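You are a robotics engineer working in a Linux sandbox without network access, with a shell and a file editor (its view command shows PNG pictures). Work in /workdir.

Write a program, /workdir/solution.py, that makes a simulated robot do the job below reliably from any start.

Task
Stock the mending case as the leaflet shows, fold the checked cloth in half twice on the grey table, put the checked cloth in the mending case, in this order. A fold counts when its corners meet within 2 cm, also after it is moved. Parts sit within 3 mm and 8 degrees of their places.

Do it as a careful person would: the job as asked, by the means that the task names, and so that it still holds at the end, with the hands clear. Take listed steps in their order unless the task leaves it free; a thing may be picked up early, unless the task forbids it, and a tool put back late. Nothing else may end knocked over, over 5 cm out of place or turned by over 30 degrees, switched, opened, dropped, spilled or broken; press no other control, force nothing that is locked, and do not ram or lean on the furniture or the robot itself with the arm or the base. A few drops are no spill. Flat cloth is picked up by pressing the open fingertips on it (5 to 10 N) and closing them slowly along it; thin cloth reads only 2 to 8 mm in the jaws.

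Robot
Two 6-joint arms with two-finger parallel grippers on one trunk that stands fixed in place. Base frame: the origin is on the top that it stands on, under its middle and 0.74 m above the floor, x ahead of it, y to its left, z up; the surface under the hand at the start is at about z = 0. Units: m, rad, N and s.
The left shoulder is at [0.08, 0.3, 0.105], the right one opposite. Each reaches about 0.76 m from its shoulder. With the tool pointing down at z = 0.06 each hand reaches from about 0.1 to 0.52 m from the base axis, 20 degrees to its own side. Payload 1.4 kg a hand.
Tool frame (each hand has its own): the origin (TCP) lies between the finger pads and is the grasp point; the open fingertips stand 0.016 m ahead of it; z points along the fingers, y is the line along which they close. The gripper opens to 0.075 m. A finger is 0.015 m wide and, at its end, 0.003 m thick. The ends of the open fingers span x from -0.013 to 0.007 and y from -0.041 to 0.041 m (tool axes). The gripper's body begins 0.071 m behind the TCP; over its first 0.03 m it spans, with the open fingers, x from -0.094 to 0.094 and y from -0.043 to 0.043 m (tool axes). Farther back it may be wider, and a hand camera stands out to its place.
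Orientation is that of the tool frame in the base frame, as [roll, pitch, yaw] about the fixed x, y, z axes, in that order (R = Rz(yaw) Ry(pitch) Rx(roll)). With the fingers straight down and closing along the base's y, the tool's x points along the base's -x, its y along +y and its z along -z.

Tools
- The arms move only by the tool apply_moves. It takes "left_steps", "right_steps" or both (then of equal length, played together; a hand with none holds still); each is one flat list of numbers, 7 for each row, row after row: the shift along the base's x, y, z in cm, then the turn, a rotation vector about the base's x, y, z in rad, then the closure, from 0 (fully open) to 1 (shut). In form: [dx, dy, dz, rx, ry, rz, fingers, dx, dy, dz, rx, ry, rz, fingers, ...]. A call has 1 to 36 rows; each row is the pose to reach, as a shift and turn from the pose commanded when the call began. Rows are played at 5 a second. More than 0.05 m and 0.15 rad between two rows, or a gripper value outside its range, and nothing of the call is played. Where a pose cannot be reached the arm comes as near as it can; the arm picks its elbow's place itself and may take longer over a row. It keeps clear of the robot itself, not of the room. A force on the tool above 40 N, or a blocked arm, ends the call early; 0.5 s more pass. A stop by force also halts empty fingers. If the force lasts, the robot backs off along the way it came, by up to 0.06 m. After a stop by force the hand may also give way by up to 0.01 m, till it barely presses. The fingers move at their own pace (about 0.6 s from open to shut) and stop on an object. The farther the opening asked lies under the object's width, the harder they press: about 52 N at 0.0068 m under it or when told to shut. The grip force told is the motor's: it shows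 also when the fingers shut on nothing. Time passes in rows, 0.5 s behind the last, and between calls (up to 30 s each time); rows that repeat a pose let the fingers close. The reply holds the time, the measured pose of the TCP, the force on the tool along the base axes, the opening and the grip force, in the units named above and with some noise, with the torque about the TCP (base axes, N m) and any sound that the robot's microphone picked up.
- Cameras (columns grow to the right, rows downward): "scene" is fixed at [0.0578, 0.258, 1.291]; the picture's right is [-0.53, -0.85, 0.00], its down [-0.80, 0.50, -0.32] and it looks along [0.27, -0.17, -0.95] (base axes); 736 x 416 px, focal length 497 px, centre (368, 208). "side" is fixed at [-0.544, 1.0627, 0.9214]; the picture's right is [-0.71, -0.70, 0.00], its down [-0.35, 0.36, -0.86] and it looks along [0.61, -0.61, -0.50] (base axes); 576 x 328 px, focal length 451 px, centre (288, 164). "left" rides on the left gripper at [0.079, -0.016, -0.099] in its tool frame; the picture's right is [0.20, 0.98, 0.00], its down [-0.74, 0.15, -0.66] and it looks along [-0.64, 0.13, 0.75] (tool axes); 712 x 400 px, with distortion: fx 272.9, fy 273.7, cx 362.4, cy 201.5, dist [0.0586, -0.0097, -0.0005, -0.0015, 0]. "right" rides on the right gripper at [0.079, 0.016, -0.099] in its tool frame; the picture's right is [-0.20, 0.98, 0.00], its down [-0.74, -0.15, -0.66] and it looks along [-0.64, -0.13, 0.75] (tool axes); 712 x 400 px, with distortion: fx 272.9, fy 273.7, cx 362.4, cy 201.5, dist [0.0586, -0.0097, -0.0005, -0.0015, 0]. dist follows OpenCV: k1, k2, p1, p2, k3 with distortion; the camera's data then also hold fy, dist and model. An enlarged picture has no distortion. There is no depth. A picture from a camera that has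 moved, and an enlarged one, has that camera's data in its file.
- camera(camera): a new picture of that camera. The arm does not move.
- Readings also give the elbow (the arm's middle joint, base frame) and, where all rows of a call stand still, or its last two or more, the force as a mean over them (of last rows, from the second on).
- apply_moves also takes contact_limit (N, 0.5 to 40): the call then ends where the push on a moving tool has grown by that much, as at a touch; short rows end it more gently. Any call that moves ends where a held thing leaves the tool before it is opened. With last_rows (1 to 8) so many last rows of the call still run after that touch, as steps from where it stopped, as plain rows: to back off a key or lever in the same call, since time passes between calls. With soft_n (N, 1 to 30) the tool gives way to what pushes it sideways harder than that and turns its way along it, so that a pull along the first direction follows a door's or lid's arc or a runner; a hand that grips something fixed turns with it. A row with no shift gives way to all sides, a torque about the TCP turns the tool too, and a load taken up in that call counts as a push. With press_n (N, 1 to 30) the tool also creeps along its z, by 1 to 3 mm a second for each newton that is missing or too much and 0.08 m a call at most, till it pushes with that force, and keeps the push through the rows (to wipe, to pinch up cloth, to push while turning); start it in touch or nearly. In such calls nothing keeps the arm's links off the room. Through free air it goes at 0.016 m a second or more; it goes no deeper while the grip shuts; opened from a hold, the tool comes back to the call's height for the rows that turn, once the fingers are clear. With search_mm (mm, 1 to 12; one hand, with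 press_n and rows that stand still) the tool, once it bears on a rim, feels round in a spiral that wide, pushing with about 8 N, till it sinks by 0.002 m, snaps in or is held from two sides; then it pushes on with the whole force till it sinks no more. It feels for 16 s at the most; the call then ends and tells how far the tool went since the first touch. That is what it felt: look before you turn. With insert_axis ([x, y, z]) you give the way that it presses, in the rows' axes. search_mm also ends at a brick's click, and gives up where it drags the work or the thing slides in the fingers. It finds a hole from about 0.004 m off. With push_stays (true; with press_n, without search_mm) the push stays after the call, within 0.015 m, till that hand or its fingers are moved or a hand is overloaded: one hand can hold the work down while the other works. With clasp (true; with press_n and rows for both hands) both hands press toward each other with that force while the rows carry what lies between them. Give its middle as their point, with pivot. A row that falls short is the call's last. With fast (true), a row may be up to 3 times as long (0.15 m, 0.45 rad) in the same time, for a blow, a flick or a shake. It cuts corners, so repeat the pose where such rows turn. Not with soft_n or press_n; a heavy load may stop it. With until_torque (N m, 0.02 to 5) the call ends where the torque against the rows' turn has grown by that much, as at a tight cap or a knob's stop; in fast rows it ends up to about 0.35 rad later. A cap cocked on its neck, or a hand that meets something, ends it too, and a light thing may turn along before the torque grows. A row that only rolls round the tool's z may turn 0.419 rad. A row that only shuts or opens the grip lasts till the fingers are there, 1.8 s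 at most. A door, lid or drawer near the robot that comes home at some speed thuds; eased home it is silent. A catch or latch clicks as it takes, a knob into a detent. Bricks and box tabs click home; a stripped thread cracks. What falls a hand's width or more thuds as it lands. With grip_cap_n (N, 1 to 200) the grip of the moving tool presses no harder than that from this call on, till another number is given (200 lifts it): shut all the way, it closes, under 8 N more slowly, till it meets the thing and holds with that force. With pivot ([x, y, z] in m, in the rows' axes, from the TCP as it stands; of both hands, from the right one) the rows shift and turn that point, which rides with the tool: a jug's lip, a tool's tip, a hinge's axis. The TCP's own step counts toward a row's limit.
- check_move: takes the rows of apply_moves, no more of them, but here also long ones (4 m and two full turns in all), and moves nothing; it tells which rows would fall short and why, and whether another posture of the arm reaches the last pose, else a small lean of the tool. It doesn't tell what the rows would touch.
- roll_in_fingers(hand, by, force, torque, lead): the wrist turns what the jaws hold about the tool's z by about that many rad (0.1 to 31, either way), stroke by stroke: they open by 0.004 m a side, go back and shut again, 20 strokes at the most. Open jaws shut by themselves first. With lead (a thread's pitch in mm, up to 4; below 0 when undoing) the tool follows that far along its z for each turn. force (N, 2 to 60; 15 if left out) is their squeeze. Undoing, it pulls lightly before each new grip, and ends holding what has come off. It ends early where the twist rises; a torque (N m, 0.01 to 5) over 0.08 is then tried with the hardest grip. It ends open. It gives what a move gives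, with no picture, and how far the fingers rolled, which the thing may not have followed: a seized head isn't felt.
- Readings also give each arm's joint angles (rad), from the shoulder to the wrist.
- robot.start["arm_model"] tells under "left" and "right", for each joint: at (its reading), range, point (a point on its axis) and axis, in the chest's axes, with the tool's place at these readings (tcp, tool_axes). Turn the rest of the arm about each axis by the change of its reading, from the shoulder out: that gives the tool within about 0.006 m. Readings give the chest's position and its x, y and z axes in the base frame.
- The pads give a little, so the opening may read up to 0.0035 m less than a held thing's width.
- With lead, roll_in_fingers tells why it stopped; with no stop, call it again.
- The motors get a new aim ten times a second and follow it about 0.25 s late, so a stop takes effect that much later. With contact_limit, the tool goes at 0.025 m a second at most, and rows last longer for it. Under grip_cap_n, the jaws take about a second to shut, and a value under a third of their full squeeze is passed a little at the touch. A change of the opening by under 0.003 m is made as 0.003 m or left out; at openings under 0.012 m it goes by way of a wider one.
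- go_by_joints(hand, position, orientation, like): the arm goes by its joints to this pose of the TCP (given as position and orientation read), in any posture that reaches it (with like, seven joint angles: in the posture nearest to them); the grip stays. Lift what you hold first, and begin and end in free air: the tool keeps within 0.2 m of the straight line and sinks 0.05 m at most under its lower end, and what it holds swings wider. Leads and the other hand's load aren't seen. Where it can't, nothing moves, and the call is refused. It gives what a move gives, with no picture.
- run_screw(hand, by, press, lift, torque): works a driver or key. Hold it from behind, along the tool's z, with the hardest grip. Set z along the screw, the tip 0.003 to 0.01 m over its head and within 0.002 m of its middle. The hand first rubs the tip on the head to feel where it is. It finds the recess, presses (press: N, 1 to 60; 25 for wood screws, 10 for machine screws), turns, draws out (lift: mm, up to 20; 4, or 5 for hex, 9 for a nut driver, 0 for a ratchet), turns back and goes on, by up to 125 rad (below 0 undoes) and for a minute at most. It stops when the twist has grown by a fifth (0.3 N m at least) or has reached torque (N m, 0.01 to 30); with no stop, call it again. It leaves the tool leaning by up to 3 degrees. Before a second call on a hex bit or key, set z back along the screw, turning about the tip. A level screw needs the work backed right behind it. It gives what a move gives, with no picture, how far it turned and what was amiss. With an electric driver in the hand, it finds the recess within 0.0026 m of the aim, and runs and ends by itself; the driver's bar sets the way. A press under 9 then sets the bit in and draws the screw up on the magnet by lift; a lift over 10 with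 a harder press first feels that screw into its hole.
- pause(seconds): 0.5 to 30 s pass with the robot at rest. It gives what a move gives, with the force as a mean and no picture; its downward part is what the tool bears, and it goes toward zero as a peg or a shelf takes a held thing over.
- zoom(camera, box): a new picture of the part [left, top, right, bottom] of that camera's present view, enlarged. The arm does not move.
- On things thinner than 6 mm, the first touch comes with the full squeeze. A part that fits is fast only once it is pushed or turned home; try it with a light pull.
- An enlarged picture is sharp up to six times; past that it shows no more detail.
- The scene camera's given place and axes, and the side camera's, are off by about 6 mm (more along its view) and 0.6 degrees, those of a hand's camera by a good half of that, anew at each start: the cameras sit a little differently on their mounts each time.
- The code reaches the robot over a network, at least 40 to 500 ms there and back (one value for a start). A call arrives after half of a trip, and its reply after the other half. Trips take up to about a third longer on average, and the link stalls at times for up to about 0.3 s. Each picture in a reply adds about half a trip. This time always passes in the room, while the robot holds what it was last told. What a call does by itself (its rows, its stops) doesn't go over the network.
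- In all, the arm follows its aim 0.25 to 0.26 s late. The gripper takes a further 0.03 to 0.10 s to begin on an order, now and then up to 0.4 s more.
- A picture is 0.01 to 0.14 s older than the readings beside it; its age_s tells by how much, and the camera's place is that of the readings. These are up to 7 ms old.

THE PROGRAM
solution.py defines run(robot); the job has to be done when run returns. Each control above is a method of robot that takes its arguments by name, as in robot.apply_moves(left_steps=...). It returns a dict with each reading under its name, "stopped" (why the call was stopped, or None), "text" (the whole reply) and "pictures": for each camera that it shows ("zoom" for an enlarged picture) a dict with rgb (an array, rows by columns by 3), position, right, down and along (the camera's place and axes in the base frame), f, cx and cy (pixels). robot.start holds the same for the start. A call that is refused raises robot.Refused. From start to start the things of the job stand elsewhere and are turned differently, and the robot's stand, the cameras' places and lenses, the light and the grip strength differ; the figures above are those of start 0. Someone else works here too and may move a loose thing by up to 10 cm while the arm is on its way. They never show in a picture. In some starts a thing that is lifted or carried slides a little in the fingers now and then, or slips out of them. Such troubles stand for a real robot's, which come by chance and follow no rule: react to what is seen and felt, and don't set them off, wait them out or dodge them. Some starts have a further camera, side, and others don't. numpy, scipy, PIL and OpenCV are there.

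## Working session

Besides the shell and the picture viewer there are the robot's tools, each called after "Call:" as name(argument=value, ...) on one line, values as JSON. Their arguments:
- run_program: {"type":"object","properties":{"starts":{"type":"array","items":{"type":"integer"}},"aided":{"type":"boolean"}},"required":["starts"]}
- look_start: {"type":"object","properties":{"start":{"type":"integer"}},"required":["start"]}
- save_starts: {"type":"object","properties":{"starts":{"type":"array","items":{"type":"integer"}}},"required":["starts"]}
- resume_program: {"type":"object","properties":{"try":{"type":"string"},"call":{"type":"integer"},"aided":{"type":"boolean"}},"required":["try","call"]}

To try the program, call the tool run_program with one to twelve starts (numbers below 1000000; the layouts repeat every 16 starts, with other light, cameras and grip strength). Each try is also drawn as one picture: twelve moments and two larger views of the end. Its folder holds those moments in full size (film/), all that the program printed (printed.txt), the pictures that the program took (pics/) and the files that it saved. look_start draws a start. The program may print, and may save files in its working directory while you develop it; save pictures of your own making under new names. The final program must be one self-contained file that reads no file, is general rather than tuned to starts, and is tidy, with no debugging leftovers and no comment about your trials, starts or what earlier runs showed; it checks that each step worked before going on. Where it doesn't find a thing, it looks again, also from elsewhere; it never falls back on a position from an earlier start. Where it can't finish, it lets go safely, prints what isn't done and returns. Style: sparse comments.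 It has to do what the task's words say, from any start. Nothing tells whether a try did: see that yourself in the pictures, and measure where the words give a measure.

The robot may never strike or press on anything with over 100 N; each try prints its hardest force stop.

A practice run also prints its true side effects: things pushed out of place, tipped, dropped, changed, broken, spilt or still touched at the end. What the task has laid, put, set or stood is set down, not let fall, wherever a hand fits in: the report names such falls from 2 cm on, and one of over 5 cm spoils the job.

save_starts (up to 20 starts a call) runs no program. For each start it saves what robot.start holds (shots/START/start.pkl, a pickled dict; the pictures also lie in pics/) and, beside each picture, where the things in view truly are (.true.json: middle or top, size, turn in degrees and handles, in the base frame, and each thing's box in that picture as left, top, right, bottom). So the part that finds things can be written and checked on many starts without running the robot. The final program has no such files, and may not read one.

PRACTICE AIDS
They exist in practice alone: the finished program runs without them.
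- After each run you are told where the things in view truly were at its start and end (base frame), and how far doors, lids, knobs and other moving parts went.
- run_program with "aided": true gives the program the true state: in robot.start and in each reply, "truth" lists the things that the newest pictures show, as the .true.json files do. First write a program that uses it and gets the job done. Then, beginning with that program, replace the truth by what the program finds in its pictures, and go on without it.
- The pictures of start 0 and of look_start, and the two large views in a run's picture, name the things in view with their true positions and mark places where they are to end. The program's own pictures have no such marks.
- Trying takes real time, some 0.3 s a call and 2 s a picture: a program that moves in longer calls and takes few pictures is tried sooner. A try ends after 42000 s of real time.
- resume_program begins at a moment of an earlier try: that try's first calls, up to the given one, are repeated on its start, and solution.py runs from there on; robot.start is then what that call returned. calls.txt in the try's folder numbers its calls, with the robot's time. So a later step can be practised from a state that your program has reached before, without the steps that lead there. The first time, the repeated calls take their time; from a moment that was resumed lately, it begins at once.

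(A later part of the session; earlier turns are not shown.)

```bash
cd /workdir && cat src/5_robot.py
```

```text
# --------------------------------------------------------------- the robot

PLAY = np.array([.003, .0015, .0015, .005, .005, .005])
STIFFNESS = np.array([80, 80, 80, 10, 10, 10])
QUIVER = np.array([.004, .012, -.011, .011, .005, 0])
BULK = np.array([[-.005, 0, -.012, .045], [-.04, 0, -.065, .065], [-.044, 0, -.13, .04],
                 [.03, 0, -.11, .025], [.088, 0, -.11, .035]])
MAST = np.vstack([np.linspace([0, 0, .02, .05], [-.005, 0, .1, .04], 3),
                  np.linspace([-.015, 0, .13, .035], [-.16, 0, .54, .035], 14),
                  [[-.16, 0, .59, .04], [-.16, 0, .69, .04], [-.125, .025, .655, .055], [-.125, -.025, .655, .055]]])
RESTS = ((-.5, .15, -.6), (-.9, .35, -.45), (-.3, -.3, -.7), (.1, .1, -.9))
LOW_RESTS = ((.5, -.7, -.4), (.8, -1, -.3))


def picture_frame(picture):
    axes = np.array([picture['right'], picture['down'], picture['along']]).T
    return pose(picture['position'], Rotation.from_matrix(axes).as_matrix())


def screened(points, eye, centres, radii):
    """Which points lie behind any of the balls."""
    along = unit(points - eye) @ (centres - eye).T
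    aside = norm(centres - eye) ** 2 - along ** 2
    return ((aside < radii ** 2) & (along > 0) & (along < norm(points - eye)[:, None])).any(1)


def outlines(frame, arms):
    """Rings, in a camera's frame, that cover the mast and the arms."""
    centres, radii = map(np.concatenate, zip((MAST[:, :3], MAST[:, 3]), *(arm.bulk(arm.joints) for arm in arms)))
    return [ring(centre, radius, 10)[0] for centre, radius in zip(apply(inverse(frame), centres), radii)
            if centre[2] > 2 * radius]


class Camera:
    def __init__(self, rig, name):
        self.rig, self.name = rig, name
        picture = rig.call('camera', camera=name)['pictures'][name]
        self.frame, self.size = picture_frame(picture), np.array(picture['rgb'].shape[1::-1])
        self.focal, self.centre = picture['f'], np.array([picture['cx'], picture['cy']])
        self.cast = tint(grey_of(picture['rgb'])) - TABLE_TINT

    def pixels(self, local):
        return self.centre + self.focal * local[..., :2] / np.maximum(local[..., 2:], .005)

    def take(self, frame, screens, points=None):
        """A view of the points, or of all that the camera sees, and the frame given with it."""
        middle = half = self.size / 2
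        if points is not None:
            pixels = np.clip(self.pixels(apply(inverse(frame), points)), 0, self.size)
            half = half * max((np.ptp(pixels, axis=0) / self.size).max(), 1 / 6)
            middle = np.clip((pixels.min(0) + pixels.max(0)) / 2, half, self.size - half)
        box = np.r_[middle - half, middle + half].round().astype(int).tolist()
        picture = self.rig.call('zoom', camera=self.name, box=box)['pictures']['zoom']
        view = View(picture['rgb'], picture['f'], (picture['cx'], picture['cy']), frame, self.cast, screens)
        return view, picture_frame(picture)


class Arm:
    """One arm. Poses are true ones; only aim, the commanded pose, is in the motors' terms."""

    def __init__(self, rig, side):
        self.rig, self.room, self.side, self.root = rig, rig.room, side, ROOTS[side]
        self.camera = Camera(rig, side)
        self.take_reading()
        self.aim = self.read_pose
        self.mount = self.given_mount = inverse(self.aim) @ self.camera.frame
        self.offsets = np.zeros(6)
        self.opening = OPEN
        self.held, self.halted = None, False
        self.mirror = np.array([1, 1 if side == 'right' else -1, 1, 1])

    def read(self, key):
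        return np.array(self.rig.reading[f'{self.side}_{key}'], float)

    def take_reading(self):
        self.read_pose = pose(self.read('position'), Rotation.from_euler('xyz', self.read('orientation')).as_matrix())

    def read_joints(self):
        return backward(ROOTS[self.side], self.read_pose)

    def true_joints(self, read_pose):
        joints = backward(ROOTS[self.side], read_pose) + self.offsets
        return joints + sag(joints)

    @property
    def joints(self):
        return self.true_joints(self.read_pose)

    @property
    def tool(self):
        return forward(self.root, self.joints)

    @property
    def goal(self):
        return forward(self.root, self.true_joints(self.aim))

    @property
    def gap(self):
        return float(self.read('finger_gap'))

    @property
    def other(self):
        return self.rig.left if self is self.rig.right else self.rig.right

    def outward(self, point):
        return unit(flat(point - place(self.root)))

    def reaches(self, tools, margin=.015):
        return in_range(backward(self.root, tools) - self.offsets, margin)

    def aim_for(self, tools):
        joints = backward(self.root, np.array(tools))
        return forward(ROOTS[self.side], joints - sag(joints - sag(joints)) - self.offsets)

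    def look(self, points=None, arms=()):
        """A view from the hand camera with the hand, the mast and the given arms masked out."""
        fingers = [[[x, side * (self.gap / 2 + y), z] for x, z in FINGER for y in (0, finger_thickness(z))]
                   for side in (1, -1)]
        body = grid([-.098, 0], [-.06, .06], [-.064, -.09])
        screens = [apply(inverse(self.mount), corners) for corners in (*fingers, body)]
        frame = self.tool @ self.mount
        view, given = self.camera.take(frame, screens + outlines(frame, arms), points)
        self.read_pose = given @ inverse(self.given_mount)
        view.frame = self.tool @ self.mount
        keep(view, self.camera)  #D
        return view

    def bulk(self, joints):
        """Centres and radii of a few large balls that hold the whole arm."""
        sets = (*LINK_BALLS, BULK)
        centres = [apply(frame, balls[:, :3]) for frame, balls in zip(links(self.root, joints), sets)]
        return np.concatenate(centres, -2), np.vstack(sets)[:, 3]

    def apart(self, joints, other_joints):
        (mine, radii), (theirs, _) = self.bulk(joints), self.other.bulk(other_joints)
        return (norm(mine[..., None, :] - theirs[..., None, :, :]) - radii - radii[:, None]).min((-1, -2))

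    def clearance(self, tools, gap=None, held=None, without=None, alone=False):
        """The least room round the arm at each tool pose; -1 where it is out of reach."""
        joints = backward(self.root, np.array(tools))
        reached = in_range(joints - self.offsets)
        room = np.full(len(joints), -1.)
        if not reached.any():
            return room
        frames = links(self.root, joints[reached])
        hand = np.vstack([finger_balls(max(self.gap, self.opening) if gap is None else gap),
                          HAND_BALLS * self.mirror])
        if held is not None:
            hand = np.vstack([hand, held.balls()])
        sets = (*LINK_BALLS, hand)
        points = np.concatenate([apply(frame, balls[:, :3]) for frame, balls in zip(frames, sets)], 1)
        around = np.minimum(self.room.distance(points, without), points[..., 2] + .004) - np.vstack(sets)[:, 3]
        near = [around.min(1), self_clearance(self.side, joints[reached], hand),
                self_clearance(self.side, joints[reached] - self.offsets, hand) - .002]
        if not alone:
            near.append(self.apart(joints[reached], self.other.joints))
        room[reached] = np.min(near, 0)
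        return room

    def sweep(self, stops):
        """Closely spaced tool poses on a way through the stops along which the joints turn evenly."""
        way = [stops[:1]]
        for start, end in zip(stops, stops[1:]):
            first, last = backward(self.root, np.array([start, end]))
            count = int((abs(last - first) * [.4, .4, .4, .3, .2, .13]).sum() / .012) + 2
            tools = forward(self.root, np.linspace(first, last, count))
            tools[:, 2, 3] = np.maximum(tools[:, 2, 3], np.linspace(start[2, 3], end[2, 3], count))
            way.append(tools[1:])
        return np.concatenate(way)

    def raised(self, tool, height):
        """A reachable pose above the tool, leaning out or drawn in where it has to be."""
        outward = self.outward(place(tool))
        choices = np.array([nudged(tool, np.r_[height * Z - pull * outward, lean * np.cross(outward, Z)])
                            for pull in (0, .02, .05, .1) for lean in (0, .15, .3, .5, .8)])
        return next(iter(choices[self.reaches(choices, .03)]), tool)

    def ways(self, start, end):
        yield [start, end]
        for height in (.05, .07, .09, .11, .13, .16, .2):
            yield [start, *(self.raised(tool, max(height - tool[2, 3], 0)) for tool in (start, end)), end]
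        ends = backward(self.root, np.array([start, end]))
        for spread in np.linspace(.1, .7, 120):
            first, last = forward(self.root, ends + self.rig.random.normal(0, spread, (2, 6)) * [1, 1, 1, 1, .3, 1])
            yield [start, self.raised(first, .04), self.raised(last, .04), end]

    def travel(self, end, margin=.014):
        """Go to a pose through free air."""
        start = self.tool
        at_ends = self.clearance([start, end], held=self.held)
        at_ends = np.maximum(at_ends * (at_ends > -1), [-.06, -.01]) - .002
        for stops in self.ways(start, end):
            if (self.clearance(stops[1:], held=self.held) < min(0, *at_ends)).any():
                continue
            way = self.sweep(stops)
            gone = np.r_[0, np.cumsum(norm(np.diff(place(way), axis=0)))]
            needed = np.minimum(margin, np.minimum(at_ends[0] + .15 * gone, at_ends[1] + .15 * (gone[-1] - gone)))
            if (self.clearance(way, held=self.held) >= needed)[gone > .004].all() and self.rig.allows({self: paced(way)}):
                self.follow(paced(way))
                if self.halted:
                    self.retake_aim()
                    self.glide(end)
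                return
        raise Trouble(f'the {self.side} arm has no free way')

    def steps(self, aims, openings):
        turns = rotvec(aims @ inverse(self.aim))
        for last, turn in zip(turns, turns[1:]):
            if norm(turn - last) > PI:
                turn -= 2 * PI * unit(turn)
        rows = np.c_[100 * (place(aims) - place(self.aim)), turns, np.clip(1 - openings / OPEN, 0, 1)]
        return {f'{self.side}_steps': rows.ravel().tolist()}

    def follow(self, tools, openings=None, **options):
        return self.rig.play({self: (tools, openings)}, **options)

    def glide(self, end, step=.015, **options):
        return self.follow(line(self.goal, end, step) + [end], **options)

    def withdraw(self, distance=.055):
        """Draw the hand back along its fingers, or lift it where that is out of reach."""
        end = backed(self.goal, distance)
        free = self.reaches(end, 0) and self.rig.allows({self: [end]})
        self.glide(end if free else self.raised(self.goal, distance), .01)

    def quiver(self, tools, strengths):
        """Follow the poses with a small shake of all joints, which cancels their friction."""
        shake = np.outer(strengths * (-1) ** np.arange(len(tools)), QUIVER)
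        self.follow([*forward(self.root, backward(self.root, np.array(tools)) + shake), tools[-1], tools[-1]])

    def settle(self, end, step=.015):
        way = line(self.goal, end, step)
        self.quiver(way + [end] * 8, np.r_[np.zeros(len(way)), np.linspace(1.9, .5, 8)])

    def pressing(self, tool, force, push=0 * Z):
        """The pose to command so that the soft joints press the fingertips down with this force, and push them aside."""
        joints = backward(self.root, tool)
        levers = (tip(forward(self.root, joints + 1e-4 * np.eye(6))) - tip(tool)) / 1e-4
        return forward(self.root, joints + levers @ (push - force * Z) / STIFFNESS)

    def leaning(self, tools):
        """The poses, smoothly leant outward about the fingertips where they are out of reach."""
        leans, rows = np.arange(0, 1.2, .03), np.arange(len(tools))
        axes = np.cross(self.outward(tip(np.array(tools))), Z)
        needed = np.array([leans[self.reaches(swung(tool, np.outer(leans, axis)), .04).argmax()]
                           for tool, axis in zip(tools, axes)])
        needed = (needed - .05 * abs(rows[:, None] - rows)).max(1)
        return [swung(tool, lean * axis) for tool, lean, axis in zip(tools, needed, axes)]

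    def set_opening(self, opening, rows=2, **options):
        start = min(self.gap, OPEN) if self.opening < self.gap - .002 else self.opening
        openings = np.r_[np.linspace(start, opening, rows + 1)[1:], opening, opening]
        return self.follow([self.goal] * len(openings), openings, **options)

    def retake_aim(self):
        """Command the present pose anew: pressing and stops leave the commanded one uncertain."""
        self.aim = self.read_pose
        with suppress(Trouble):
            self.rig.call('go_by_joints', hand=self.side, position=self.read('position').tolist(),
                          orientation=self.read('orientation').tolist(), like=self.read('joint angles').tolist())
            self.halted = False

    def viewpoints(self, target, distances, count=400, margin=.02):
        """Free tool poses from which the camera has the target in front of the fingers."""
        draw = self.rig.random.uniform
        yaw = heading(self.outward(target)) + draw(-1.9, 1.9, count) * draw(.2, 1, count)
        tilts = rot(draw(-.4, .4, (count, 3)) * [1, 1, 0])
        matrices = tilts @ hand_down(yaw, draw(-.35, .35, count))
        sight = place(self.mount) + np.outer(draw(*distances, count), self.mount[:3, :3] @ unit(Z - .33 * Y))
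        tools = pose(target - (matrices @ sight[..., None])[..., 0], matrices)
        return tools[self.clearance(tools, held=self.held) > margin]

    def sees(self, tools, points):
        """Which points the camera has in view, beside the fingers, at each tool pose."""
        shares = self.camera.pixels(apply(inverse(tools @ self.mount), points)) / self.camera.size
        across, down = abs(shares[..., 0] - .5), shares[..., 1]
        return (across < .45) & (down > .06) & (down < .38 + across)

    def effort(self, tools):
        return abs(backward(self.root, tools) - self.joints) @ [1, 1, .7, .5, .5, .3]

    def gets_to(self, tool):
        try:
            self.travel(tool)
        except Trouble:
            if self.halted:
                if self.held:
                    raise
                self.retake_aim()
            return False
        return True

    def go_to_any(self, tools):
        if not any(map(self.gets_to, tools[:8])):
            raise Trouble(f'the {self.side} arm cannot get there')

    def stand_aside(self, points, postures=RESTS):
        """Leave the scene camera's sight of the points, and the room above them."""
        joints = np.array([[swing, *posture, 0, 0] for swing in span(1.8, .15) for posture in postures])
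        tools = np.concatenate([[self.tool], forward(self.root, joints)])
        tools = tools[self.clearance(tools, held=self.held) > .03]
        eyes = place(self.rig.scene.frame), points.mean(0) + 9 * Z
        hidden = [sum(screened(points, eye, centres, radii + spare).mean() for eye, spare in zip(eyes, (.015, .08)))
                  for centres, radii in map(self.bulk, backward(self.root, tools))]
        tools = tools[np.argsort(np.array(hidden) + .002 * self.effort(tools))]
        if len(tools) and self.effort(tools[0]) > .01:
            self.go_to_any(tools)

    def calibrate(self, sightings):
        """Fit joint offsets, camera mount and root to pairs of joint readings and camera frames."""
        readings, cameras = map(np.array, zip(*sightings))
        doubt = np.r_[[.04] * 6, [.004] * 3, [.006] * 3, .02, .02, .005, .012, .012, 1e-4]

        def model(unknown):
            return unknown[:6], nudged(self.given_mount, unknown[6:12]), nudged(ROOTS[self.side], unknown[12:])

        def misses(shares):
            offsets, mount, root = model(shares * doubt)
            miss = backward(root, cameras @ inverse(mount)) - readings - offsets - sag(readings + offsets)
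            miss = np.nan_to_num(miss / PLAY, nan=50)
            return np.r_[(miss / (1 + (norm(miss)[:, None] / 6) ** 2) ** .4).ravel(), shares]
        fit = least_squares(misses, np.zeros(18))
        self.offsets, self.mount, self.root = model(fit.x * doubt)
        dev('calibrated', self.side, fit.x * doubt * 1000, 'rms', np.sqrt((fit.fun[:-18].reshape(-1, 6) ** 2).mean(0)) * PLAY * 1000, level=1 if len(sightings) > 8 else 2)  #D


def strides(way, step, turn):
    """How many such steps or turns lie between each pose and the next."""
    return np.maximum(norm(np.diff(place(way), axis=0)) / step, norm(rotvec(way[1:] @ inverse(way[:-1]))) / turn)


def paced(way):
    """Rows along closely spaced poses, slow at both ends."""
    gone = np.r_[0, np.cumsum(strides(way, .035, .12) + 1e-9)]
    count = int(gone[-1]) + 4
    speeds = np.minimum(np.minimum(np.arange(count) + 1, count - np.arange(count)), 4)
    marks = np.interp(np.cumsum(speeds) / speeds.sum() * gone[-1], gone, np.arange(len(way)))
    places = np.array([np.interp(marks, np.arange(len(way)), axis) for axis in place(way).T]).T
    turns = Slerp(np.arange(len(way)), Rotation.from_matrix(way[:, :3, :3]))(marks)
    return [*pose(places, turns.as_matrix()), way[-1]]


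class Rig:
    """The robot with its arms and cameras."""

    def __init__(self, robot):
        self.robot, self.reading, self.room, self.arms = robot, robot.start, Room(), ()
        self.random = np.random.default_rng(0)
        self.scene = Camera(self, 'scene')
        self.left, self.right = self.arms = Arm(self, 'left'), Arm(self, 'right')

    def call(self, control, **arguments):
        try:
            reply = getattr(self.robot, control)(**arguments)
        except self.robot.Refused as refusal:
            dev('REFUSED', control, str(refusal))  #D
            raise Trouble(f'the robot refused {control}: {refusal}') from None
        if 'right_position' in reply:
            self.reading = reply
            for arm in self.arms:
                arm.take_reading()
        note_call(self, control, arguments, reply)  #D
        return reply

    def allows(self, ways):
        """Whether the robot's own check passes the hands' lists of poses."""
        steps = {}
        for arm, tools in ways.items():
            tools = np.array(tools)[np.unique(np.linspace(0, len(tools) - 1, 30).astype(int))]
            steps.update(arm.steps(arm.aim_for(tools), np.full(len(tools), arm.opening)))
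        text = self.call('check_move', **steps)['text']
        dev('check', text[:200], level=2 if 'fall short' in text else 3)  #D
        return 'fall short' not in text

    def play(self, plans, **options):
        """Play poses and openings, given for each arm that moves."""
        ways = {arm: np.array([arm.goal, *tools]) for arm, (tools, _) in plans.items()}
        splits = 1 + np.max([strides(way, .045, .14) for way in ways.values()], 0).astype(int)
        rows, count = {}, splits.sum()
        for arm, (_, openings) in plans.items():
            tools = [tool for ends in zip(ways[arm], ways[arm][1:], splits) for tool in line(*ends[:2], 1, PI, ends[2])]
            if np.isnan(backward(arm.root, np.array(tools))).any():
                raise Trouble(f'the {arm.side} arm is too short')
            dev_room(arm, tools)  #D
            rows[arm] = arm.aim_for(tools), np.repeat(np.broadcast_to(arm.opening if openings is None else openings, len(splits)), splits)
        for some in np.array_split(np.arange(count), -(-count // 24)):
            steps = {}
            for arm, (aims, openings) in rows.items():
                steps.update(arm.steps(aims[some], openings[some]))
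            reply = self.call('apply_moves', **steps, **options)
            short, fault = 'out of reach' in reply['text'], None
            for arm, (aims, openings) in rows.items():
                arm.aim, arm.opening, arm.halted = aims[some[-1]], openings[some[-1]], arm.halted or short
                if reply['stopped'] or short and norm(place(arm.aim) - place(arm.read_pose)) > .015:
                    arm.aim, arm.halted = arm.read_pose, True
                    fault = reply['stopped'] or f'the {arm.side} arm fell short'
            if fault:
                raise Stopped(fault)

    def carry(self, ways, step=.012, opening=None):
        """Move the hands in step through their lists of poses."""
        rows = {arm: [arm.goal] for arm in ways}
        for stops in zip(*ways.values()):
            count = max(len(line(rows[arm][-1], stop, step, .07)) for arm, stop in zip(ways, stops))
            for arm, stop in zip(ways, stops):
                rows[arm] += line(rows[arm][-1], stop, 1, PI, count)
        self.play({arm: (arm.leaning(tools[1:] + tools[-1:]), opening) for arm, tools in rows.items()})

    def stand_aside(self, points, postures=RESTS):
        for arm in self.arms:
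            with suppress(Trouble):
                arm.stand_aside(points, postures)

    def look(self, points=None, covers=()):
        """A view from the scene camera with the robot and the covers masked out."""
        frame = self.scene.frame
        screens = outlines(frame, self.arms) + [apply(inverse(frame), cover) for cover in covers]
        view, _ = self.scene.take(frame, screens, points)
        keep(view, self.scene)  #D
        return view


def varied(arm, tools, seen):
    """The tool poses, first those whose posture differs most from the postures seen."""
    joints = backward(arm.root, tools)
    novelty = np.min([norm((joints - old) * [1.5, 1.5, 1, 1, 1.5, .45]) for old in seen], 0)
    return tools[np.argsort(.12 * arm.effort(tools) - novelty)]


def calibrate_on_case(arm, centre):
    """Calibrate an arm on views of the case, taken from all over the area round centre."""
    case, draw = arm.room.case, arm.rig.random.uniform
    board = apply(case, grid([0, .06], [-.1, 0, .1], [BOARD]))
    sightings, postures = [], []
    arm.other.stand_aside(grid(np.linspace(.1, .55, 8), np.linspace(-.4, .35, 12), [0]))
    arm.set_opening(.015)
    for _ in range(22):
        places = centre + draw([-.15, -.18, .125 if len(sightings) < 3 else .105], [.15, .18, .19], (2500, 3))
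        yaws = heading(board.mean(0) + .1 * arm.outward(centre) - places) + draw(-2, 2, 2500)
        tools = pose(places, rot(draw(-.4, .4, (2500, 3)) * [1, 1, 0]) @ hand_down(yaws, draw(-.3, .7, 2500)))
        tools = tools[arm.sees(tools, board).all(1)]
        tools = tools[arm.clearance(tools) > .035]
        arm.go_to_any(varied(arm, tools, postures) if postures else tools[np.argsort(arm.effort(tools))])
        postures.append(arm.joints)
        view = arm.look(apply(case, rectangle(-.05, .3, .14, 0)) if len(sightings) > 2 else None)
        camera = fit_case(view, spot_case(view, case) if len(sightings) < 5 else case, .008)
        if camera is not None:
            sightings.append((arm.read_joints(), case @ camera))
            arm.calibrate(sightings)
        if len(sightings) == 11:
            break
    if len(sightings) < 5:
        raise Trouble(f'the {arm.side} hand does not see the case well enough')


def sight_case(rig):
    """Find the case roughly. Returns the overview that shows it best."""
    room, sightings = rig.room, []
    for sideways in (-.25, 0, -.45, .25):
        area = grid(np.linspace(.18, .55, 8), sideways + span(.24, .04), [0])
        for postures in (RESTS, RESTS + LOW_RESTS):
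            rig.stand_aside(area, postures)
            overview = rig.look()
            room.case, likeness = find_case(overview)
            area = room.case_area()
            if likeness > .55 and overview.shows(overview.project(area)).mean() > .85:
                return overview
            sightings.append((likeness, overview, room.case))
    likeness, overview, room.case = max(sightings, key=lambda sighting: sighting[0])
    if likeness < .42:
        raise Trouble('the mending case was not found')
    return overview


def learn_room(rig):
    """Find table, leaflet and case, and calibrate the scene camera and both arms on the case."""
    room = rig.room
    hands = np.array([place(arm.tool) for arm in rig.arms])

    def find_furniture(view):
        (room.table, _), (leaflet, merit) = find_table(view, hands), find_leaflet(view)
        room.leaflet = leaflet if merit > .35 else None
        dev('table', place(room.table), 'leaflet', place(leaflet), merit)  #D

    find_furniture(rig.look())
    overview = sight_case(rig)
    from_scene = fit_case(rig.look(apply(room.case, rectangle(-.05, .32, .14, 0))), room.case, .006)
    if from_scene is not None:
        seen = rig.scene.frame @ inverse(from_scene)
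        room.case = pose(place(room.case), rot(heading(seen[:3, 0]) * Z))
        overview.frame = rig.scene.frame = room.case @ from_scene
    find_furniture(overview)
    calibrate_on_case(rig.left, apply(room.case, [.06, .34, 0]))
    calibrate_on_case(rig.right, apply(room.case, [.07, -.05, 0]))
    # So far all frames share the scene camera's error.
    error = np.mean([place(arm.root) - place(ROOTS[arm.side]) for arm in rig.arms], 0)
    for frame in (room.case, room.table, room.leaflet, rig.scene.frame, rig.left.root, rig.right.root):
        if frame is not None:
            frame[:2, 3] -= error[:2]


def follow_case(rig, covers=()):
    """Look whether the case, partly hidden by the covers, has been moved; if so, what it holds has moved with it."""
    room, area = rig.room, rig.room.case_area()
    view = rig.look(area + .8 * (area - area.mean(0)), covers)
    camera = fit_case(view, room.case, .002, room.parts)
    if camera is None:
        shift, likeness = best_fitting(lambda frames: case_likeness(view, room.case @ frames),
                                       (span(.112, .007), span(.112, .007), span(.5, .05)),
                                       (span(.008, .002), span(.008, .002), span(.05, .01)))
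        dev('NOTE case likeness', likeness, case_likeness(view, room.case[None]), place(shift))  #D
        view.frame = room.case @ inverse(room.case @ shift) @ view.frame
        camera = fit_case(view, room.case, .006, room.parts)
    if camera is not None:
        seen = rig.scene.frame @ inverse(camera)
        motion = pose(flat(place(seen)), rot(heading(seen[:3, 0]) * Z)) @ inverse(room.case)
        dev('NOTE case moved', norm(apply(motion, area) - area).max() * 1000)  #D
        if norm(apply(motion, area) - area).max() > .006:
            for part in room.parts:
                if room.grounded(part.foot)[2] > 0:
                    part.foot = apply(motion, part.foot)
            room.case = motion @ room.case
    else: dev('NOTE case not fitted')  #D
```

```bash
cd /workdir && ls runs/186_start408 && sed -n 28,56p runs/186_start408/calls.txt | cut -c1-330; grep -n "check" runs/186_start408/printed.txt | head -20 | cut -c1-300; cat t130.py | head -30
```

```text
calls.txt
film
film.png
log.txt
pics
printed.txt
solution.py
state_ready1.pkl
views.pkl
28 53.2 s apply_moves
29 53.5 s zoom
30 54.3 s check_move
31 59.5 s apply_moves
32 59.9 s zoom
33 62.0 s apply_moves
34 62.4 s check_move
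35 62.8 s check_move
36 63.1 s check_move
37 63.5 s check_move
38 63.9 s check_move
39 64.3 s check_move
40 64.7 s check_move
41 65.1 s check_move
42 65.4 s check_move
43 65.8 s check_move
44 66.5 s check_move
45 66.9 s check_move
46 67.4 s check_move
47 68.2 s check_move
48 68.6 s check_move
49 69.1 s check_move
50 69.5 s check_move
51 70.0 s check_move
52 71.1 s go_by_joints
53 72.2 s go_by_joints
54 72.6 s check_move
55 75.2 s apply_moves
56 75.6 s check_move
from devlib import *
import re
exec(open('src/dev_hooks.py').read().split('def load_state')[1].join(['def load_state','']).split('\ndef ')[0])
class Done(Exception): pass
def save_state(*a): raise Done
for r in sorted(glob.glob('runs/*/state_fold1.pkl')):
    if not re.search(sys.argv[1],r): continue
    f=load_state(open(r,'rb').read()); out=[]; t=time.time(); dev=lambda *a:None
    def slide(goal,turn):
        m,w=next(f.plan_slides(goal,turn)); f.sheet.frame=m[-1]@f.sheet.frame
        if len(w)==2:
            ap=lambda ws:f.rig.left.apart(*[backward(a.root,np.array(x)) for a,x in ws.items()]).min()*1000
            out.append(''.join(a.side[0]+str(tip(x[-1])[:2].round(2)) for a,x in w.items())+' way %.0f start %.0f end %.0f lifted %s'%(ap(w),ap({a:x[:1] for a,x in w.items()}),ap({a:x[-1:] for a,x in w.items()}),[round(ap({a:a.leaning([shifted(x[-1],h*Z)]) for a,x in w.items()})) for h in (.02,.035,.05)]))
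        else: out.append('one')
    f.slide=slide
    try: f.fold(SecondFold)
    except Done: pass
    except Exception as e: out.append(repr(e))
    bad='would meet' in open(r.replace('state_fold1.pkl','log.txt')).read()
    print(r[5:-16],'BAD' if bad else '   ',' | '.join(out))
```

```bash
cd /workdir && ./lg 186_start400 | cut -c1-200 | tail -32; cat src/8_run.py
```

```text
128 238s splays 0.6 0.67
128 238s STATE ready2
139 259s corner l see_corners
140 259s corner r see_corners 0:2,1,1 3:-10,3,4
140 259s NOTE width 159.1
141 264s TIGHT r ['pinch', 'settle', 'quiver', 'follow'] 11 [0.43 -0.02 0.05] own 215 range 0.41
142 268s TIGHT r ['fold', 'make', 'take_up', 'pinch'] -19 [0.42 -0.05 0. ] own 211 range 0.41
144 270s now pressed 433,104,1 108,24,1 106,26,2 421,103,3 | 376,239,3 414,127,1
146 270s TIGHT r ['fold', 'make', 'take_up', 'pinch'] -18 [0.4 -0.05 0.01] own 208 range 0.41
148 272s now loaded 433,104,1 108,24,1 106,26,2 421,103,3 | 374,238,2 411,127,0
148 272s TIGHT r ['make', 'take_up', 'pinch', 'squeeze'] -18 [0.4 -0.05 0.01] own 205 range 0.4
149 276s TIGHT r ['make', 'take_up', 'pinch', 'squeeze'] -15 [0.39 -0.05 0.01] own 208 range 0.41
151 279s now shut 403,122,14 116,23,1 112,26,2 408,108,24 | 356,231,3 395,128,1
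153 279s TIGHT r ['make', 'take_up', 'pinch', 'carry'] -14 [0.4 -0.04 0.03] own 210 range 0.44
154 285s GAP 2.5 2.2
156 287s NOTE behind 0.0
157 287s now checked 393,117,39 112,22,1 108,24,2 397,103,50 | 355,230,35 390,126,30
158 290s NOTE aside -17.4 0.24
159 290s now lift 391,116,87 121,27,1 117,29,2 395,103,98 | 352,229,76 388,125,78
163 295s now high 451,133,171 241,78,1 237,81,2 449,118,180 | 426,250,164 454,140,161
167 301s now low 370,117,80 242,78,1 238,81,2 369,104,92 | 342,230,77 372,124,69
171 301s corner right None
171 301s TROUBLE a corner of the cloth is not where it should be [('persist', 2580), ('fold_twice', 2467), ('fold', 2459), ('make', 2274), ('track_lying_end', 2222), ('see_corners', 2196), ('see_corne
185 337s cloth sheet [320. 173.] -1.37 [182. 219.] 0.85 | 03:-23,-10 z25,27 12:-4,3 z1,2 | max 25 0.046 0.32
185 337s TROUBLE the cloth does not lie flat and square [('persist', 2580), ('fold_twice', 2466)]
190 343s cloth sheet [320. 174.] -1.33 [185. 212.] 0.86 | 03:-23,-10 z25,27 12:-4,3 z1,2 | max 25 0.046 0.32
190 343s TROUBLE the cloth does not lie flat and square [('persist', 2580), ('fold_twice', 2466)]
193 346s cloth sheet [320. 174.] -1.33 [185. 212.] 0.85 | 03:-23,-10 z25,27 12:-4,3 z1,2 | max 25 0.046 0.32
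193 346s TROUBLE the cloth does not lie flat and square [('persist', 2580), ('fold_twice', 2466)]
196 349s cloth sheet [320. 174.] -1.33 [186. 212.] 0.85 | 03:-23,-10 z25,27 12:-4,3 z1,2 | max 25 0.046 0.32
196 349s TROUBLE the cloth does not lie flat and square [('persist', 2580), ('fold_twice', 2466)]
198 351s CRASH Trouble('the cloth does not lie flat and square') [('run', 2739), ('persist', 2585), ('persist', 2580), ('fold_twice', 2466)]


# ----------------------------------------------------------------- the job

def run(robot):
    rig = Rig(robot)
    ahead, faults = ['stock the case', 'fold the cloth twice', 'put the cloth in the case'], []
    try:
        learn_room(rig)
        faults += Stocker(rig).stock_all()
        ahead.pop(0)
        folder = Folder(rig)
        save_state(folder, rig, 'stocked')  #D
        for step in (folder.fold_twice, folder.stow):
            folder.persist(step)
            ahead.pop(0)
        if folder.sheet.folds(.025, .85) != 2:
            faults.append('the corners of the folded cloth may not meet within 2 cm')
    except SETBACKS as trouble:
        faults.append(f'{", ".join(ahead)} ({trouble})')
    dev('END', faults)  #D
    print('Not done: ' + '; '.join(faults) if faults else 'Done.')
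```

```bash
cd /workdir; grep -n "check" runs/186_start408/log.txt | head -8 | cut -c1-330; cat vv.py | head -30
```

```text
31:34 62s     check left hand would fall short: row 21, 22, 23, 24, 25, 26 (row 21: the arm would meet the other arm; short by 0.005 m and 0.017 rad; no clear posture reaches the last pose from here; it does with the too
32:35 62s     check left hand would fall short: row 21, 22, 23, 24, 25, 26 (row 21: the arm would meet the other arm; short by 0.005 m and 0.017 rad; no clear posture reaches the last pose from here; it does with the too
33:36 62s     check left hand would fall short: row 21, 22, 23, 24, 25, 26 (row 21: the arm would meet the other arm; short by 0.005 m and 0.017 rad; no clear posture reaches the last pose from here; it does with the too
34:37 62s     check left hand would fall short: row 22, 23, 24, 25, 26, 27 (row 22: the arm would meet the other arm; short by 0.012 m and 0.052 rad; no clear posture reaches the last pose from here; it does with the too
35:38 62s     check left hand would fall short: row 22, 23, 24, 25, 26, 27 (row 22: the arm would meet the other arm; short by 0.017 m and 0.087 rad; no clear posture reaches the last pose from here; it does with the too
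36:39 62s     check left hand would fall short: row 22, 23, 24, 25, 26, 27, 28 (row 22: the arm would meet the other arm; short by 0.005 m and 0.035 rad; no clear posture reaches the last pose from here; it does with the
37:40 62s     check left hand would fall short: row 24, 25, 26, 27, 28 (row 24: the arm would meet the other arm; short by 0.014 m and 0.017 rad; no clear posture reaches the last pose from here; it does with the tool tu
38:41 62s     check left hand would fall short: row 25, 26, 27, 28, 29 (row 25: the arm would meet the other arm; short by 0.007 m and 0.017 rad; no clear posture reaches the last pose from here; it does with the tool tu
"""vv.py RUN:n,n RUN:n ... -> v/a.png"""
import sys
from devlib import *
ims=[]
for a in sys.argv[1:]:
    run,ns=a.split(':'); V=runviews(run.replace('/','_start'))
    for n in map(int,ns.split(',')):
        v=min(V,key=lambda v:abs(v['n']-n-.1)); im=cv2.resize(cv2.imread(v['file']),(560,315)); cv2.putText(im,f"{run} {v['n']} {v['camera']}",(5,18),0,.55,(0,255,255),1); ims.append(im)
while len(ims)%3: ims.append(0*ims[0])
cv2.imwrite('v/a.png',np.vstack([np.hstack(ims[i:i+3]) for i in range(0,len(ims),3)]))
```

```bash
cd /workdir && python3 vv.py 186/400:168,169,170,171 && echo ok
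```

```text
ok
```

View /workdir/v/a.png

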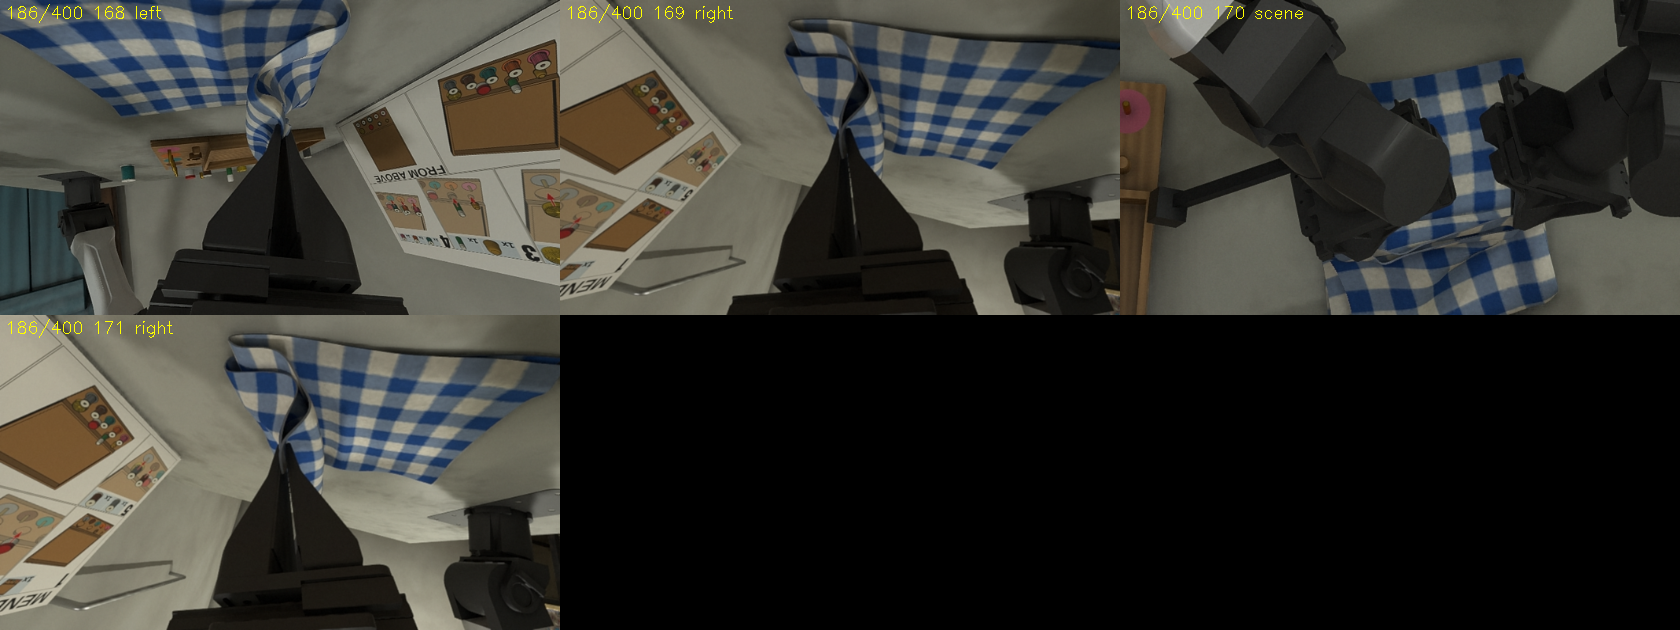

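```bash
cd /workdir && grep -n "check" runs/186_start408/log.txt | awk '{print $1}' | tr '\n' ' ' | cut -c1-600; echo; grep "check" runs/186_start408/log.txt | sed 's/.*(row [0-9]*: //' | cut -c1-50 | sed 's/;.*//' | sort | uniq -c; cat > t150.py <<'E'
from devlib import *
exec(open('src/dev_hooks.py').read().split('def load_state')[1].join(['def load_state','']).split('\ndef ')[0])
f=load_state(open('runs/186_start408/state_ready1.pkl','rb').read())
for a in f.rig.arms: print(a.side, a.joints.round(2), place(a.tool).round(3), a.offsets.round(3), a.read('joint angles'))
print(place(f.rig.scene.frame))
fo=FirstFold(f.rig,f.sheet); fo.within_reach()
a=f.rig.left; t=a.leaning([fo.tool(a,.05,.05)])
print(place(t[0]), a.clearance(t), a.clearance(t,alone=True))
E
python3 t150.py; cp runs/186_start408/film.png v/b.png
```

```text
31:34 32:35 33:36 34:37 35:38 36:39 37:40 38:41 39:42 40:43 41:44 42:45 43:46 44:47 45:48 46:49 47:50 48:51 62:66 63:67 64:68 65:69 66:70 67:71 68:72 69:73 70:74 71:75 72:76 73:77 74:78 75:79 76:80 77:81 83:88 84:89 85:90 86:91 87:92 88:93 89:94 90:95 91:96 92:97 93:98 94:99 95:100 96:101 97:102 98:103 99:104 100:105 101:106 102:107 103:108 104:109 105:110 106:111 107:112 108:113 109:114 110:115 111:116 112:117 113:118 114:119 115:120 116:121 117:122 118:123 119:124 120:125 121:126 122:127 123:128 124:129 125:130 126:131 127:132 128:133 129:134 137:139 138:140 139:141 140:142 141:143 142:144 1

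    137 the arm would meet the other arm
left [ 0.89 -0.3  -0.3  -0.68 -0.    0.01] [0.255 0.558 0.434] [-0.011 -0.003  0.    -0.02  -0.048 -0.004] [-0.902 -0.3    0.     1.269  0.894  1.527 -0.01 ]
right [ 1.35  0.82 -0.86 -0.27 -0.15  1.27] [0.117 0.217 0.126] [0.003 0.002 0.009 0.059 0.002 0.053] [1.346 0.808 0.    0.705 1.229 1.415 1.215]
[-0.0103  0.3158  1.3139]
[0.4259 0.2683 0.0667] [-0.014] [0.0541]
```

```bash
cd /workdir && cat devlib.py | head -50; grep -n "def dev_corner" -A12 src/dev_hooks.py; grep -h "corner r see_corners" runs/18[3-6]_*/log.txt | awk '{print $5,$6,$7,$8,$9}' | head -5; grep -n "track_lying" runs/186_start401/log.txt | head
```

```text
import glob,pickle,json,sys,time
from mont import mont
def dev(*a,level=1,**k):
    if level<=VERB: print(*[np.round(x,4) if isinstance(x,(np.ndarray,float,np.floating)) else x for x in a])
VERB=1
for f in sorted(glob.glob('/workdir/src/[0-9]*.py')): exec(compile(open(f).read(),f,'exec'))
np.set_printoptions(precision=4,suppress=True,linewidth=200)
def picframe(p): return pose(p['position'],Rotation.from_matrix(np.array([p['right'],p['down'],p['along']]).T).as_matrix())
def shot(i,name='scene'):
    p=pickle.load(open(f'/workdir/shots/{i}/start.pkl','rb'))['pictures'][name]; rgb=p['rgb']
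    if 'dist' in p:
        K=np.array([[p['f'],0,p['cx']-.5],[0,p['fy'],p['cy']-.5],[0,0,1]]); K2=K.copy(); K2[1,1]=p['f']; rgb=cv2.undistort(rgb,K,p['dist'],None,K2)
    return View(rgb,p['f'],(p['cx'],p['cy']),picframe(p),tint(grey_of(rgb))-TABLE_TINT)
def truth(i):
    T={}
    for j in range(i%16,36,16):
      for f in glob.glob(f'/workdir/shots/{j}/pics/*.true.json'):
        for t in json.load(open(f))['things']: T[(t['name'],tuple(t.get('centre',t.get('top'))))]=t
    return list(T.values())
def bgr(v): return np.ascontiguousarray(v.rgb[...,::-1].astype(np.uint8))
def dots(im,uv,col=(0,255,0),r=0):
    for u,v in uv.reshape(-1,2):
        if 0<=u<im.shape[1]-1 and 0<=v<im.shape[0]-1: cv2.circle(im,(int(round(u)),int(round(v))),r,col,-1)
    return im
def truecase(i):
    tr=[t for t in truth(i) if t['name']=='mending case' and 'top' in t][0]['top']; return pose([tr[0]-.18,tr[1],0])
def trueparts(i):
    T=[t for t in json.load(open(f'/workdir/v/parts.json'))[str(i%16)].items()]
    return {k:np.array(v+[0.]) for k,v in T}
def fingers_in_camera(gap,mount=CAMERA):
    return [apply(inverse(mount),[[x,s*(gap/2+t),z] for x,z in FINGER for t in (0,finger_thickness(z))]) for s in (1,-1)]
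def picview(f,cast=None,gap=.075):
    p=json.load(open(f[:-4]+'.json')); rgb=cv2.imread(f)[...,::-1]
    if 'dist' in p:
        K=np.array([[p['f'],0,p['cx']-.5],[0,p['fy'],p['cy']-.5],[0,0,1]]); K2=K.copy(); K2[1,1]=p['f']; rgb=cv2.undistort(rgb,K,np.array(p['dist']),None,K2)
    return View(rgb,p['f'],(p['cx'],p['cy']),picframe(p),tint(grey_of(rgb))-TABLE_TINT if cast is None else cast,fingers_in_camera(gap) if gap is not None else ())

def runviews(run):
    """views of a run: list of dicts with .view loaded lazily"""
    d=glob.glob(f'/workdir/runs/{run}')[0]; out=[]
    with open(d+'/views.pkl','rb') as f:
        while True:
            try: out.append(pickle.load(f))
            except EOFError: break
    fs=sorted(glob.glob(d+'/pics/*_zoom.png'),key=lambda f:int(f.split('/')[-1].split('_')[0]))
    if len(fs)!=len(out): print('pictures',len(fs),'views',len(out))
    for m,f in zip(out[::-1],fs[::-1]): m['file']=f
    return out
def load(m): return View(cv2.imread(m['file'])[...,::-1],m['focal'],m['centre'],m['frame'],m['cast'],m['screens'])
def state(f):
66:def dev_corner(arm, corner):
67-    C = true_corners(arm.rig)
68-    if corner is None: dev('corner', arm.side, None)
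69-    elif C is not None:
70-        e = (C - corner) * 1000; dev('corner', arm.side[0], traceback.extract_stack()[-3].name, *[f'{i}:{x[0]:.0f},{x[1]:.0f},{x[2]:.0f}' for i, x in enumerate(e) if norm(x) < 45])
71-def dev_held(arms):
72-    C = true_corners(arms[0].rig)
73-    if C is not None: dev('held', *[f'{a.side[0]}{i}:{x[0]:.0f},{x[1]:.0f},{x[2]:.0f}' for a in arms for i, x in enumerate(apply(inverse(a.tool), C) * 1000) if norm(x) < 70], 'gaps', *[a.gap * 1000 for a in arms])
74-def dev_now(rig, tag):
75-    if T.get('now'): rig.call('camera', camera='scene'); C = true_corners(rig); dev('now', tag, *[f'{x[0]:.0f},{x[1]:.0f},{x[2]:.0f}' for x in C * 1000], '|', *[f'{x[0]:.0f},{x[1]:.0f},{x[2]:.0f}' for a in rig.arms for x in [tip(a.tool) * 1000]])
76-def dev_room(arm, tools):
77-    if not T.get('room'): return
78-    j = backward(arm.root, np.array(tools)); hand = np.vstack([finger_balls(arm.gap), HAND_BALLS * arm.mirror]); sets = (*LINK_BALLS, hand)
see_corners 0:3,0,1 3:-9,4,3  
see_corners 1:1,7,1 2:-5,10,3  
see_corners 1:6,6,1 2:-0,9,3  
see_corners 1:7,6,1 2:1,8,2  
see_corners 1:8,5,1 2:1,7,2  
```

```bash
cd /workdir && cat > t151.py <<'E'
import glob,re,numpy as np,sys
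for f in sorted(glob.glob('runs/*/log.txt')):
    if not re.search(sys.argv[1],f): continue
    t=open(f).read(); m=re.findall(r'NOTE aside (\S+) (\S+)',t); l=re.findall(r'now low (.*)',t)
    if not m or not l: continue
    h=float(m[-1][1]); on=-np.array([np.cos(h),np.sin(h)]); inw=np.array([on[1],-on[0]])
    P=np.array([[float(x) for x in p.split(',')] for p in l[-1].replace('|','').split()])
    c=P[5,:2]-32*inw+85*on; d=P[1:3,:2].mean(0)-c
    print(f[5:-8],m[-1],'onward %.0f inward %.0f'%(d@on,d@inw))
E
python3 t151.py '18[0-6]_'
cat > t152.py <<'E'
from devlib import *
V=runviews('186_start400'); vs=[load(v) for v in V if v['n'] in (170,171)]
h=.24; on=-np.array([np.cos(h),np.sin(h),0]); inw=np.array([on[1],-on[0],0])
g=np.array([.297,.073,0])
for sh in (0,.01,.02,.03,.05):
  for r in (.05,.07): print(sh,r,find_corner(vs,g+sh*on,-on,inw,r))
s=np.arange(-.1,.1,.001)
ims=[]
for v in ([vs[0]],[vs[1]],vs):
    e=cloth_evidence(v,g+grid(s,s)@np.array([-on,inw]),.08).reshape(len(s),-1)
    ims.append(np.dstack([np.clip(e*255,0,255),(e==0)*128,np.clip(-e*2550,0,255)]).astype(np.uint8))
cv2.imwrite('v/a.png',cv2.resize(np.hstack(ims),None,fx=2,fy=2))
E
python3 t152.py
```

```text
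184_start0 ('-17.0', '0.2235') onward 43 inward 21
184_start109 ('-25.1', '0.0683') onward 44 inward -11
184_start13 ('-23.4', '0.0587') onward 31 inward 2
184_start401 ('-25.1', '0.0439') onward 39 inward -19
184_start403 ('-28.7', '0.0371') onward 29 inward -5
184_start404 ('-24.9', '0.0258') onward 39 inward -12
184_start406 ('-19.2', '0.2353') onward 40 inward 11
184_start410 ('-3.3', '0.024') onward 30 inward -13
184_start414 ('-14.9', '0.222') onward 52 inward -0
184_start415 ('-22.9', '0.2464') onward 47 inward 14
184_start45 ('-22.2', '0.0439') onward 44 inward -14
185_start510 ('-11.9', '0.2285') onward 46 inward -4
185_start511 ('-22.8', '0.2221') onward 27 inward -2
185_start512 ('-17.7', '0.2219') onward 48 inward 11
185_start513 ('-22.7', '0.0597') onward 20 inward -18
185_start514 ('-20.4', '0.0616') onward 39 inward -12
185_start515 ('-29.3', '0.0234') onward 28 inward -16
185_start516 ('-22.0', '0.0646') onward 37 inward -10
185_start517 ('-6.9', '0.2211') onward 30 inward 18
185_start518 ('-6.6', '0.2294') onward 42 inward 5
185_start519 ('-20.5', '0.0703') onward 41 inward -16
185_start520 ('-22.6', '-0.001') onward 29 inward -1
185_start521 ('-21.6', '0.0412') onward 44 inward -10
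186_start0 ('-14.1', '0.2089') onward 54 inward -7
186_start2 ('-23.9', '0.0102') onward 45 inward -9
186_start400 ('-17.4', '0.24') onward 54 inward 20
186_start401 ('-23.2', '0.0432') onward 32 inward -18
186_start403 ('-28.3', '0.0147') onward 45 inward -15
186_start405 ('-9.3', '0.2377') onward 42 inward 8
186_start406 ('-16.9', '0.2456') onward 41 inward 9
186_start410 ('-16.5', '0.0143') onward 36 inward -9
186_start45 ('-23.4', '0.042') onward 37 inward -12
186_start6 ('-15.5', '0.222') onward 50 inward -2
186_start9 ('-22.3', '0.0615') onward 43 inward -11
0 0.05 [0.2352 0.0731 0.    ]
0 0.07 [0.2352 0.0731 0.    ]
0.01 0.05 [0.2354 0.073  0.    ]
0.01 0.07 [0.2341 0.0738 0.    ]
0.02 0.05 [0.2353 0.0732 0.    ]
0.02 0.07 [0.2362 0.0723 0.    ]
0.03 0.05 [0.2342 0.0739 0.    ]
0.03 0.07 [0.2342 0.0739 0.    ]
0.05 0.05 [0.2357 0.0727 0.    ]
0.05 0.07 [0.2343 0.0739 0.    ]
```

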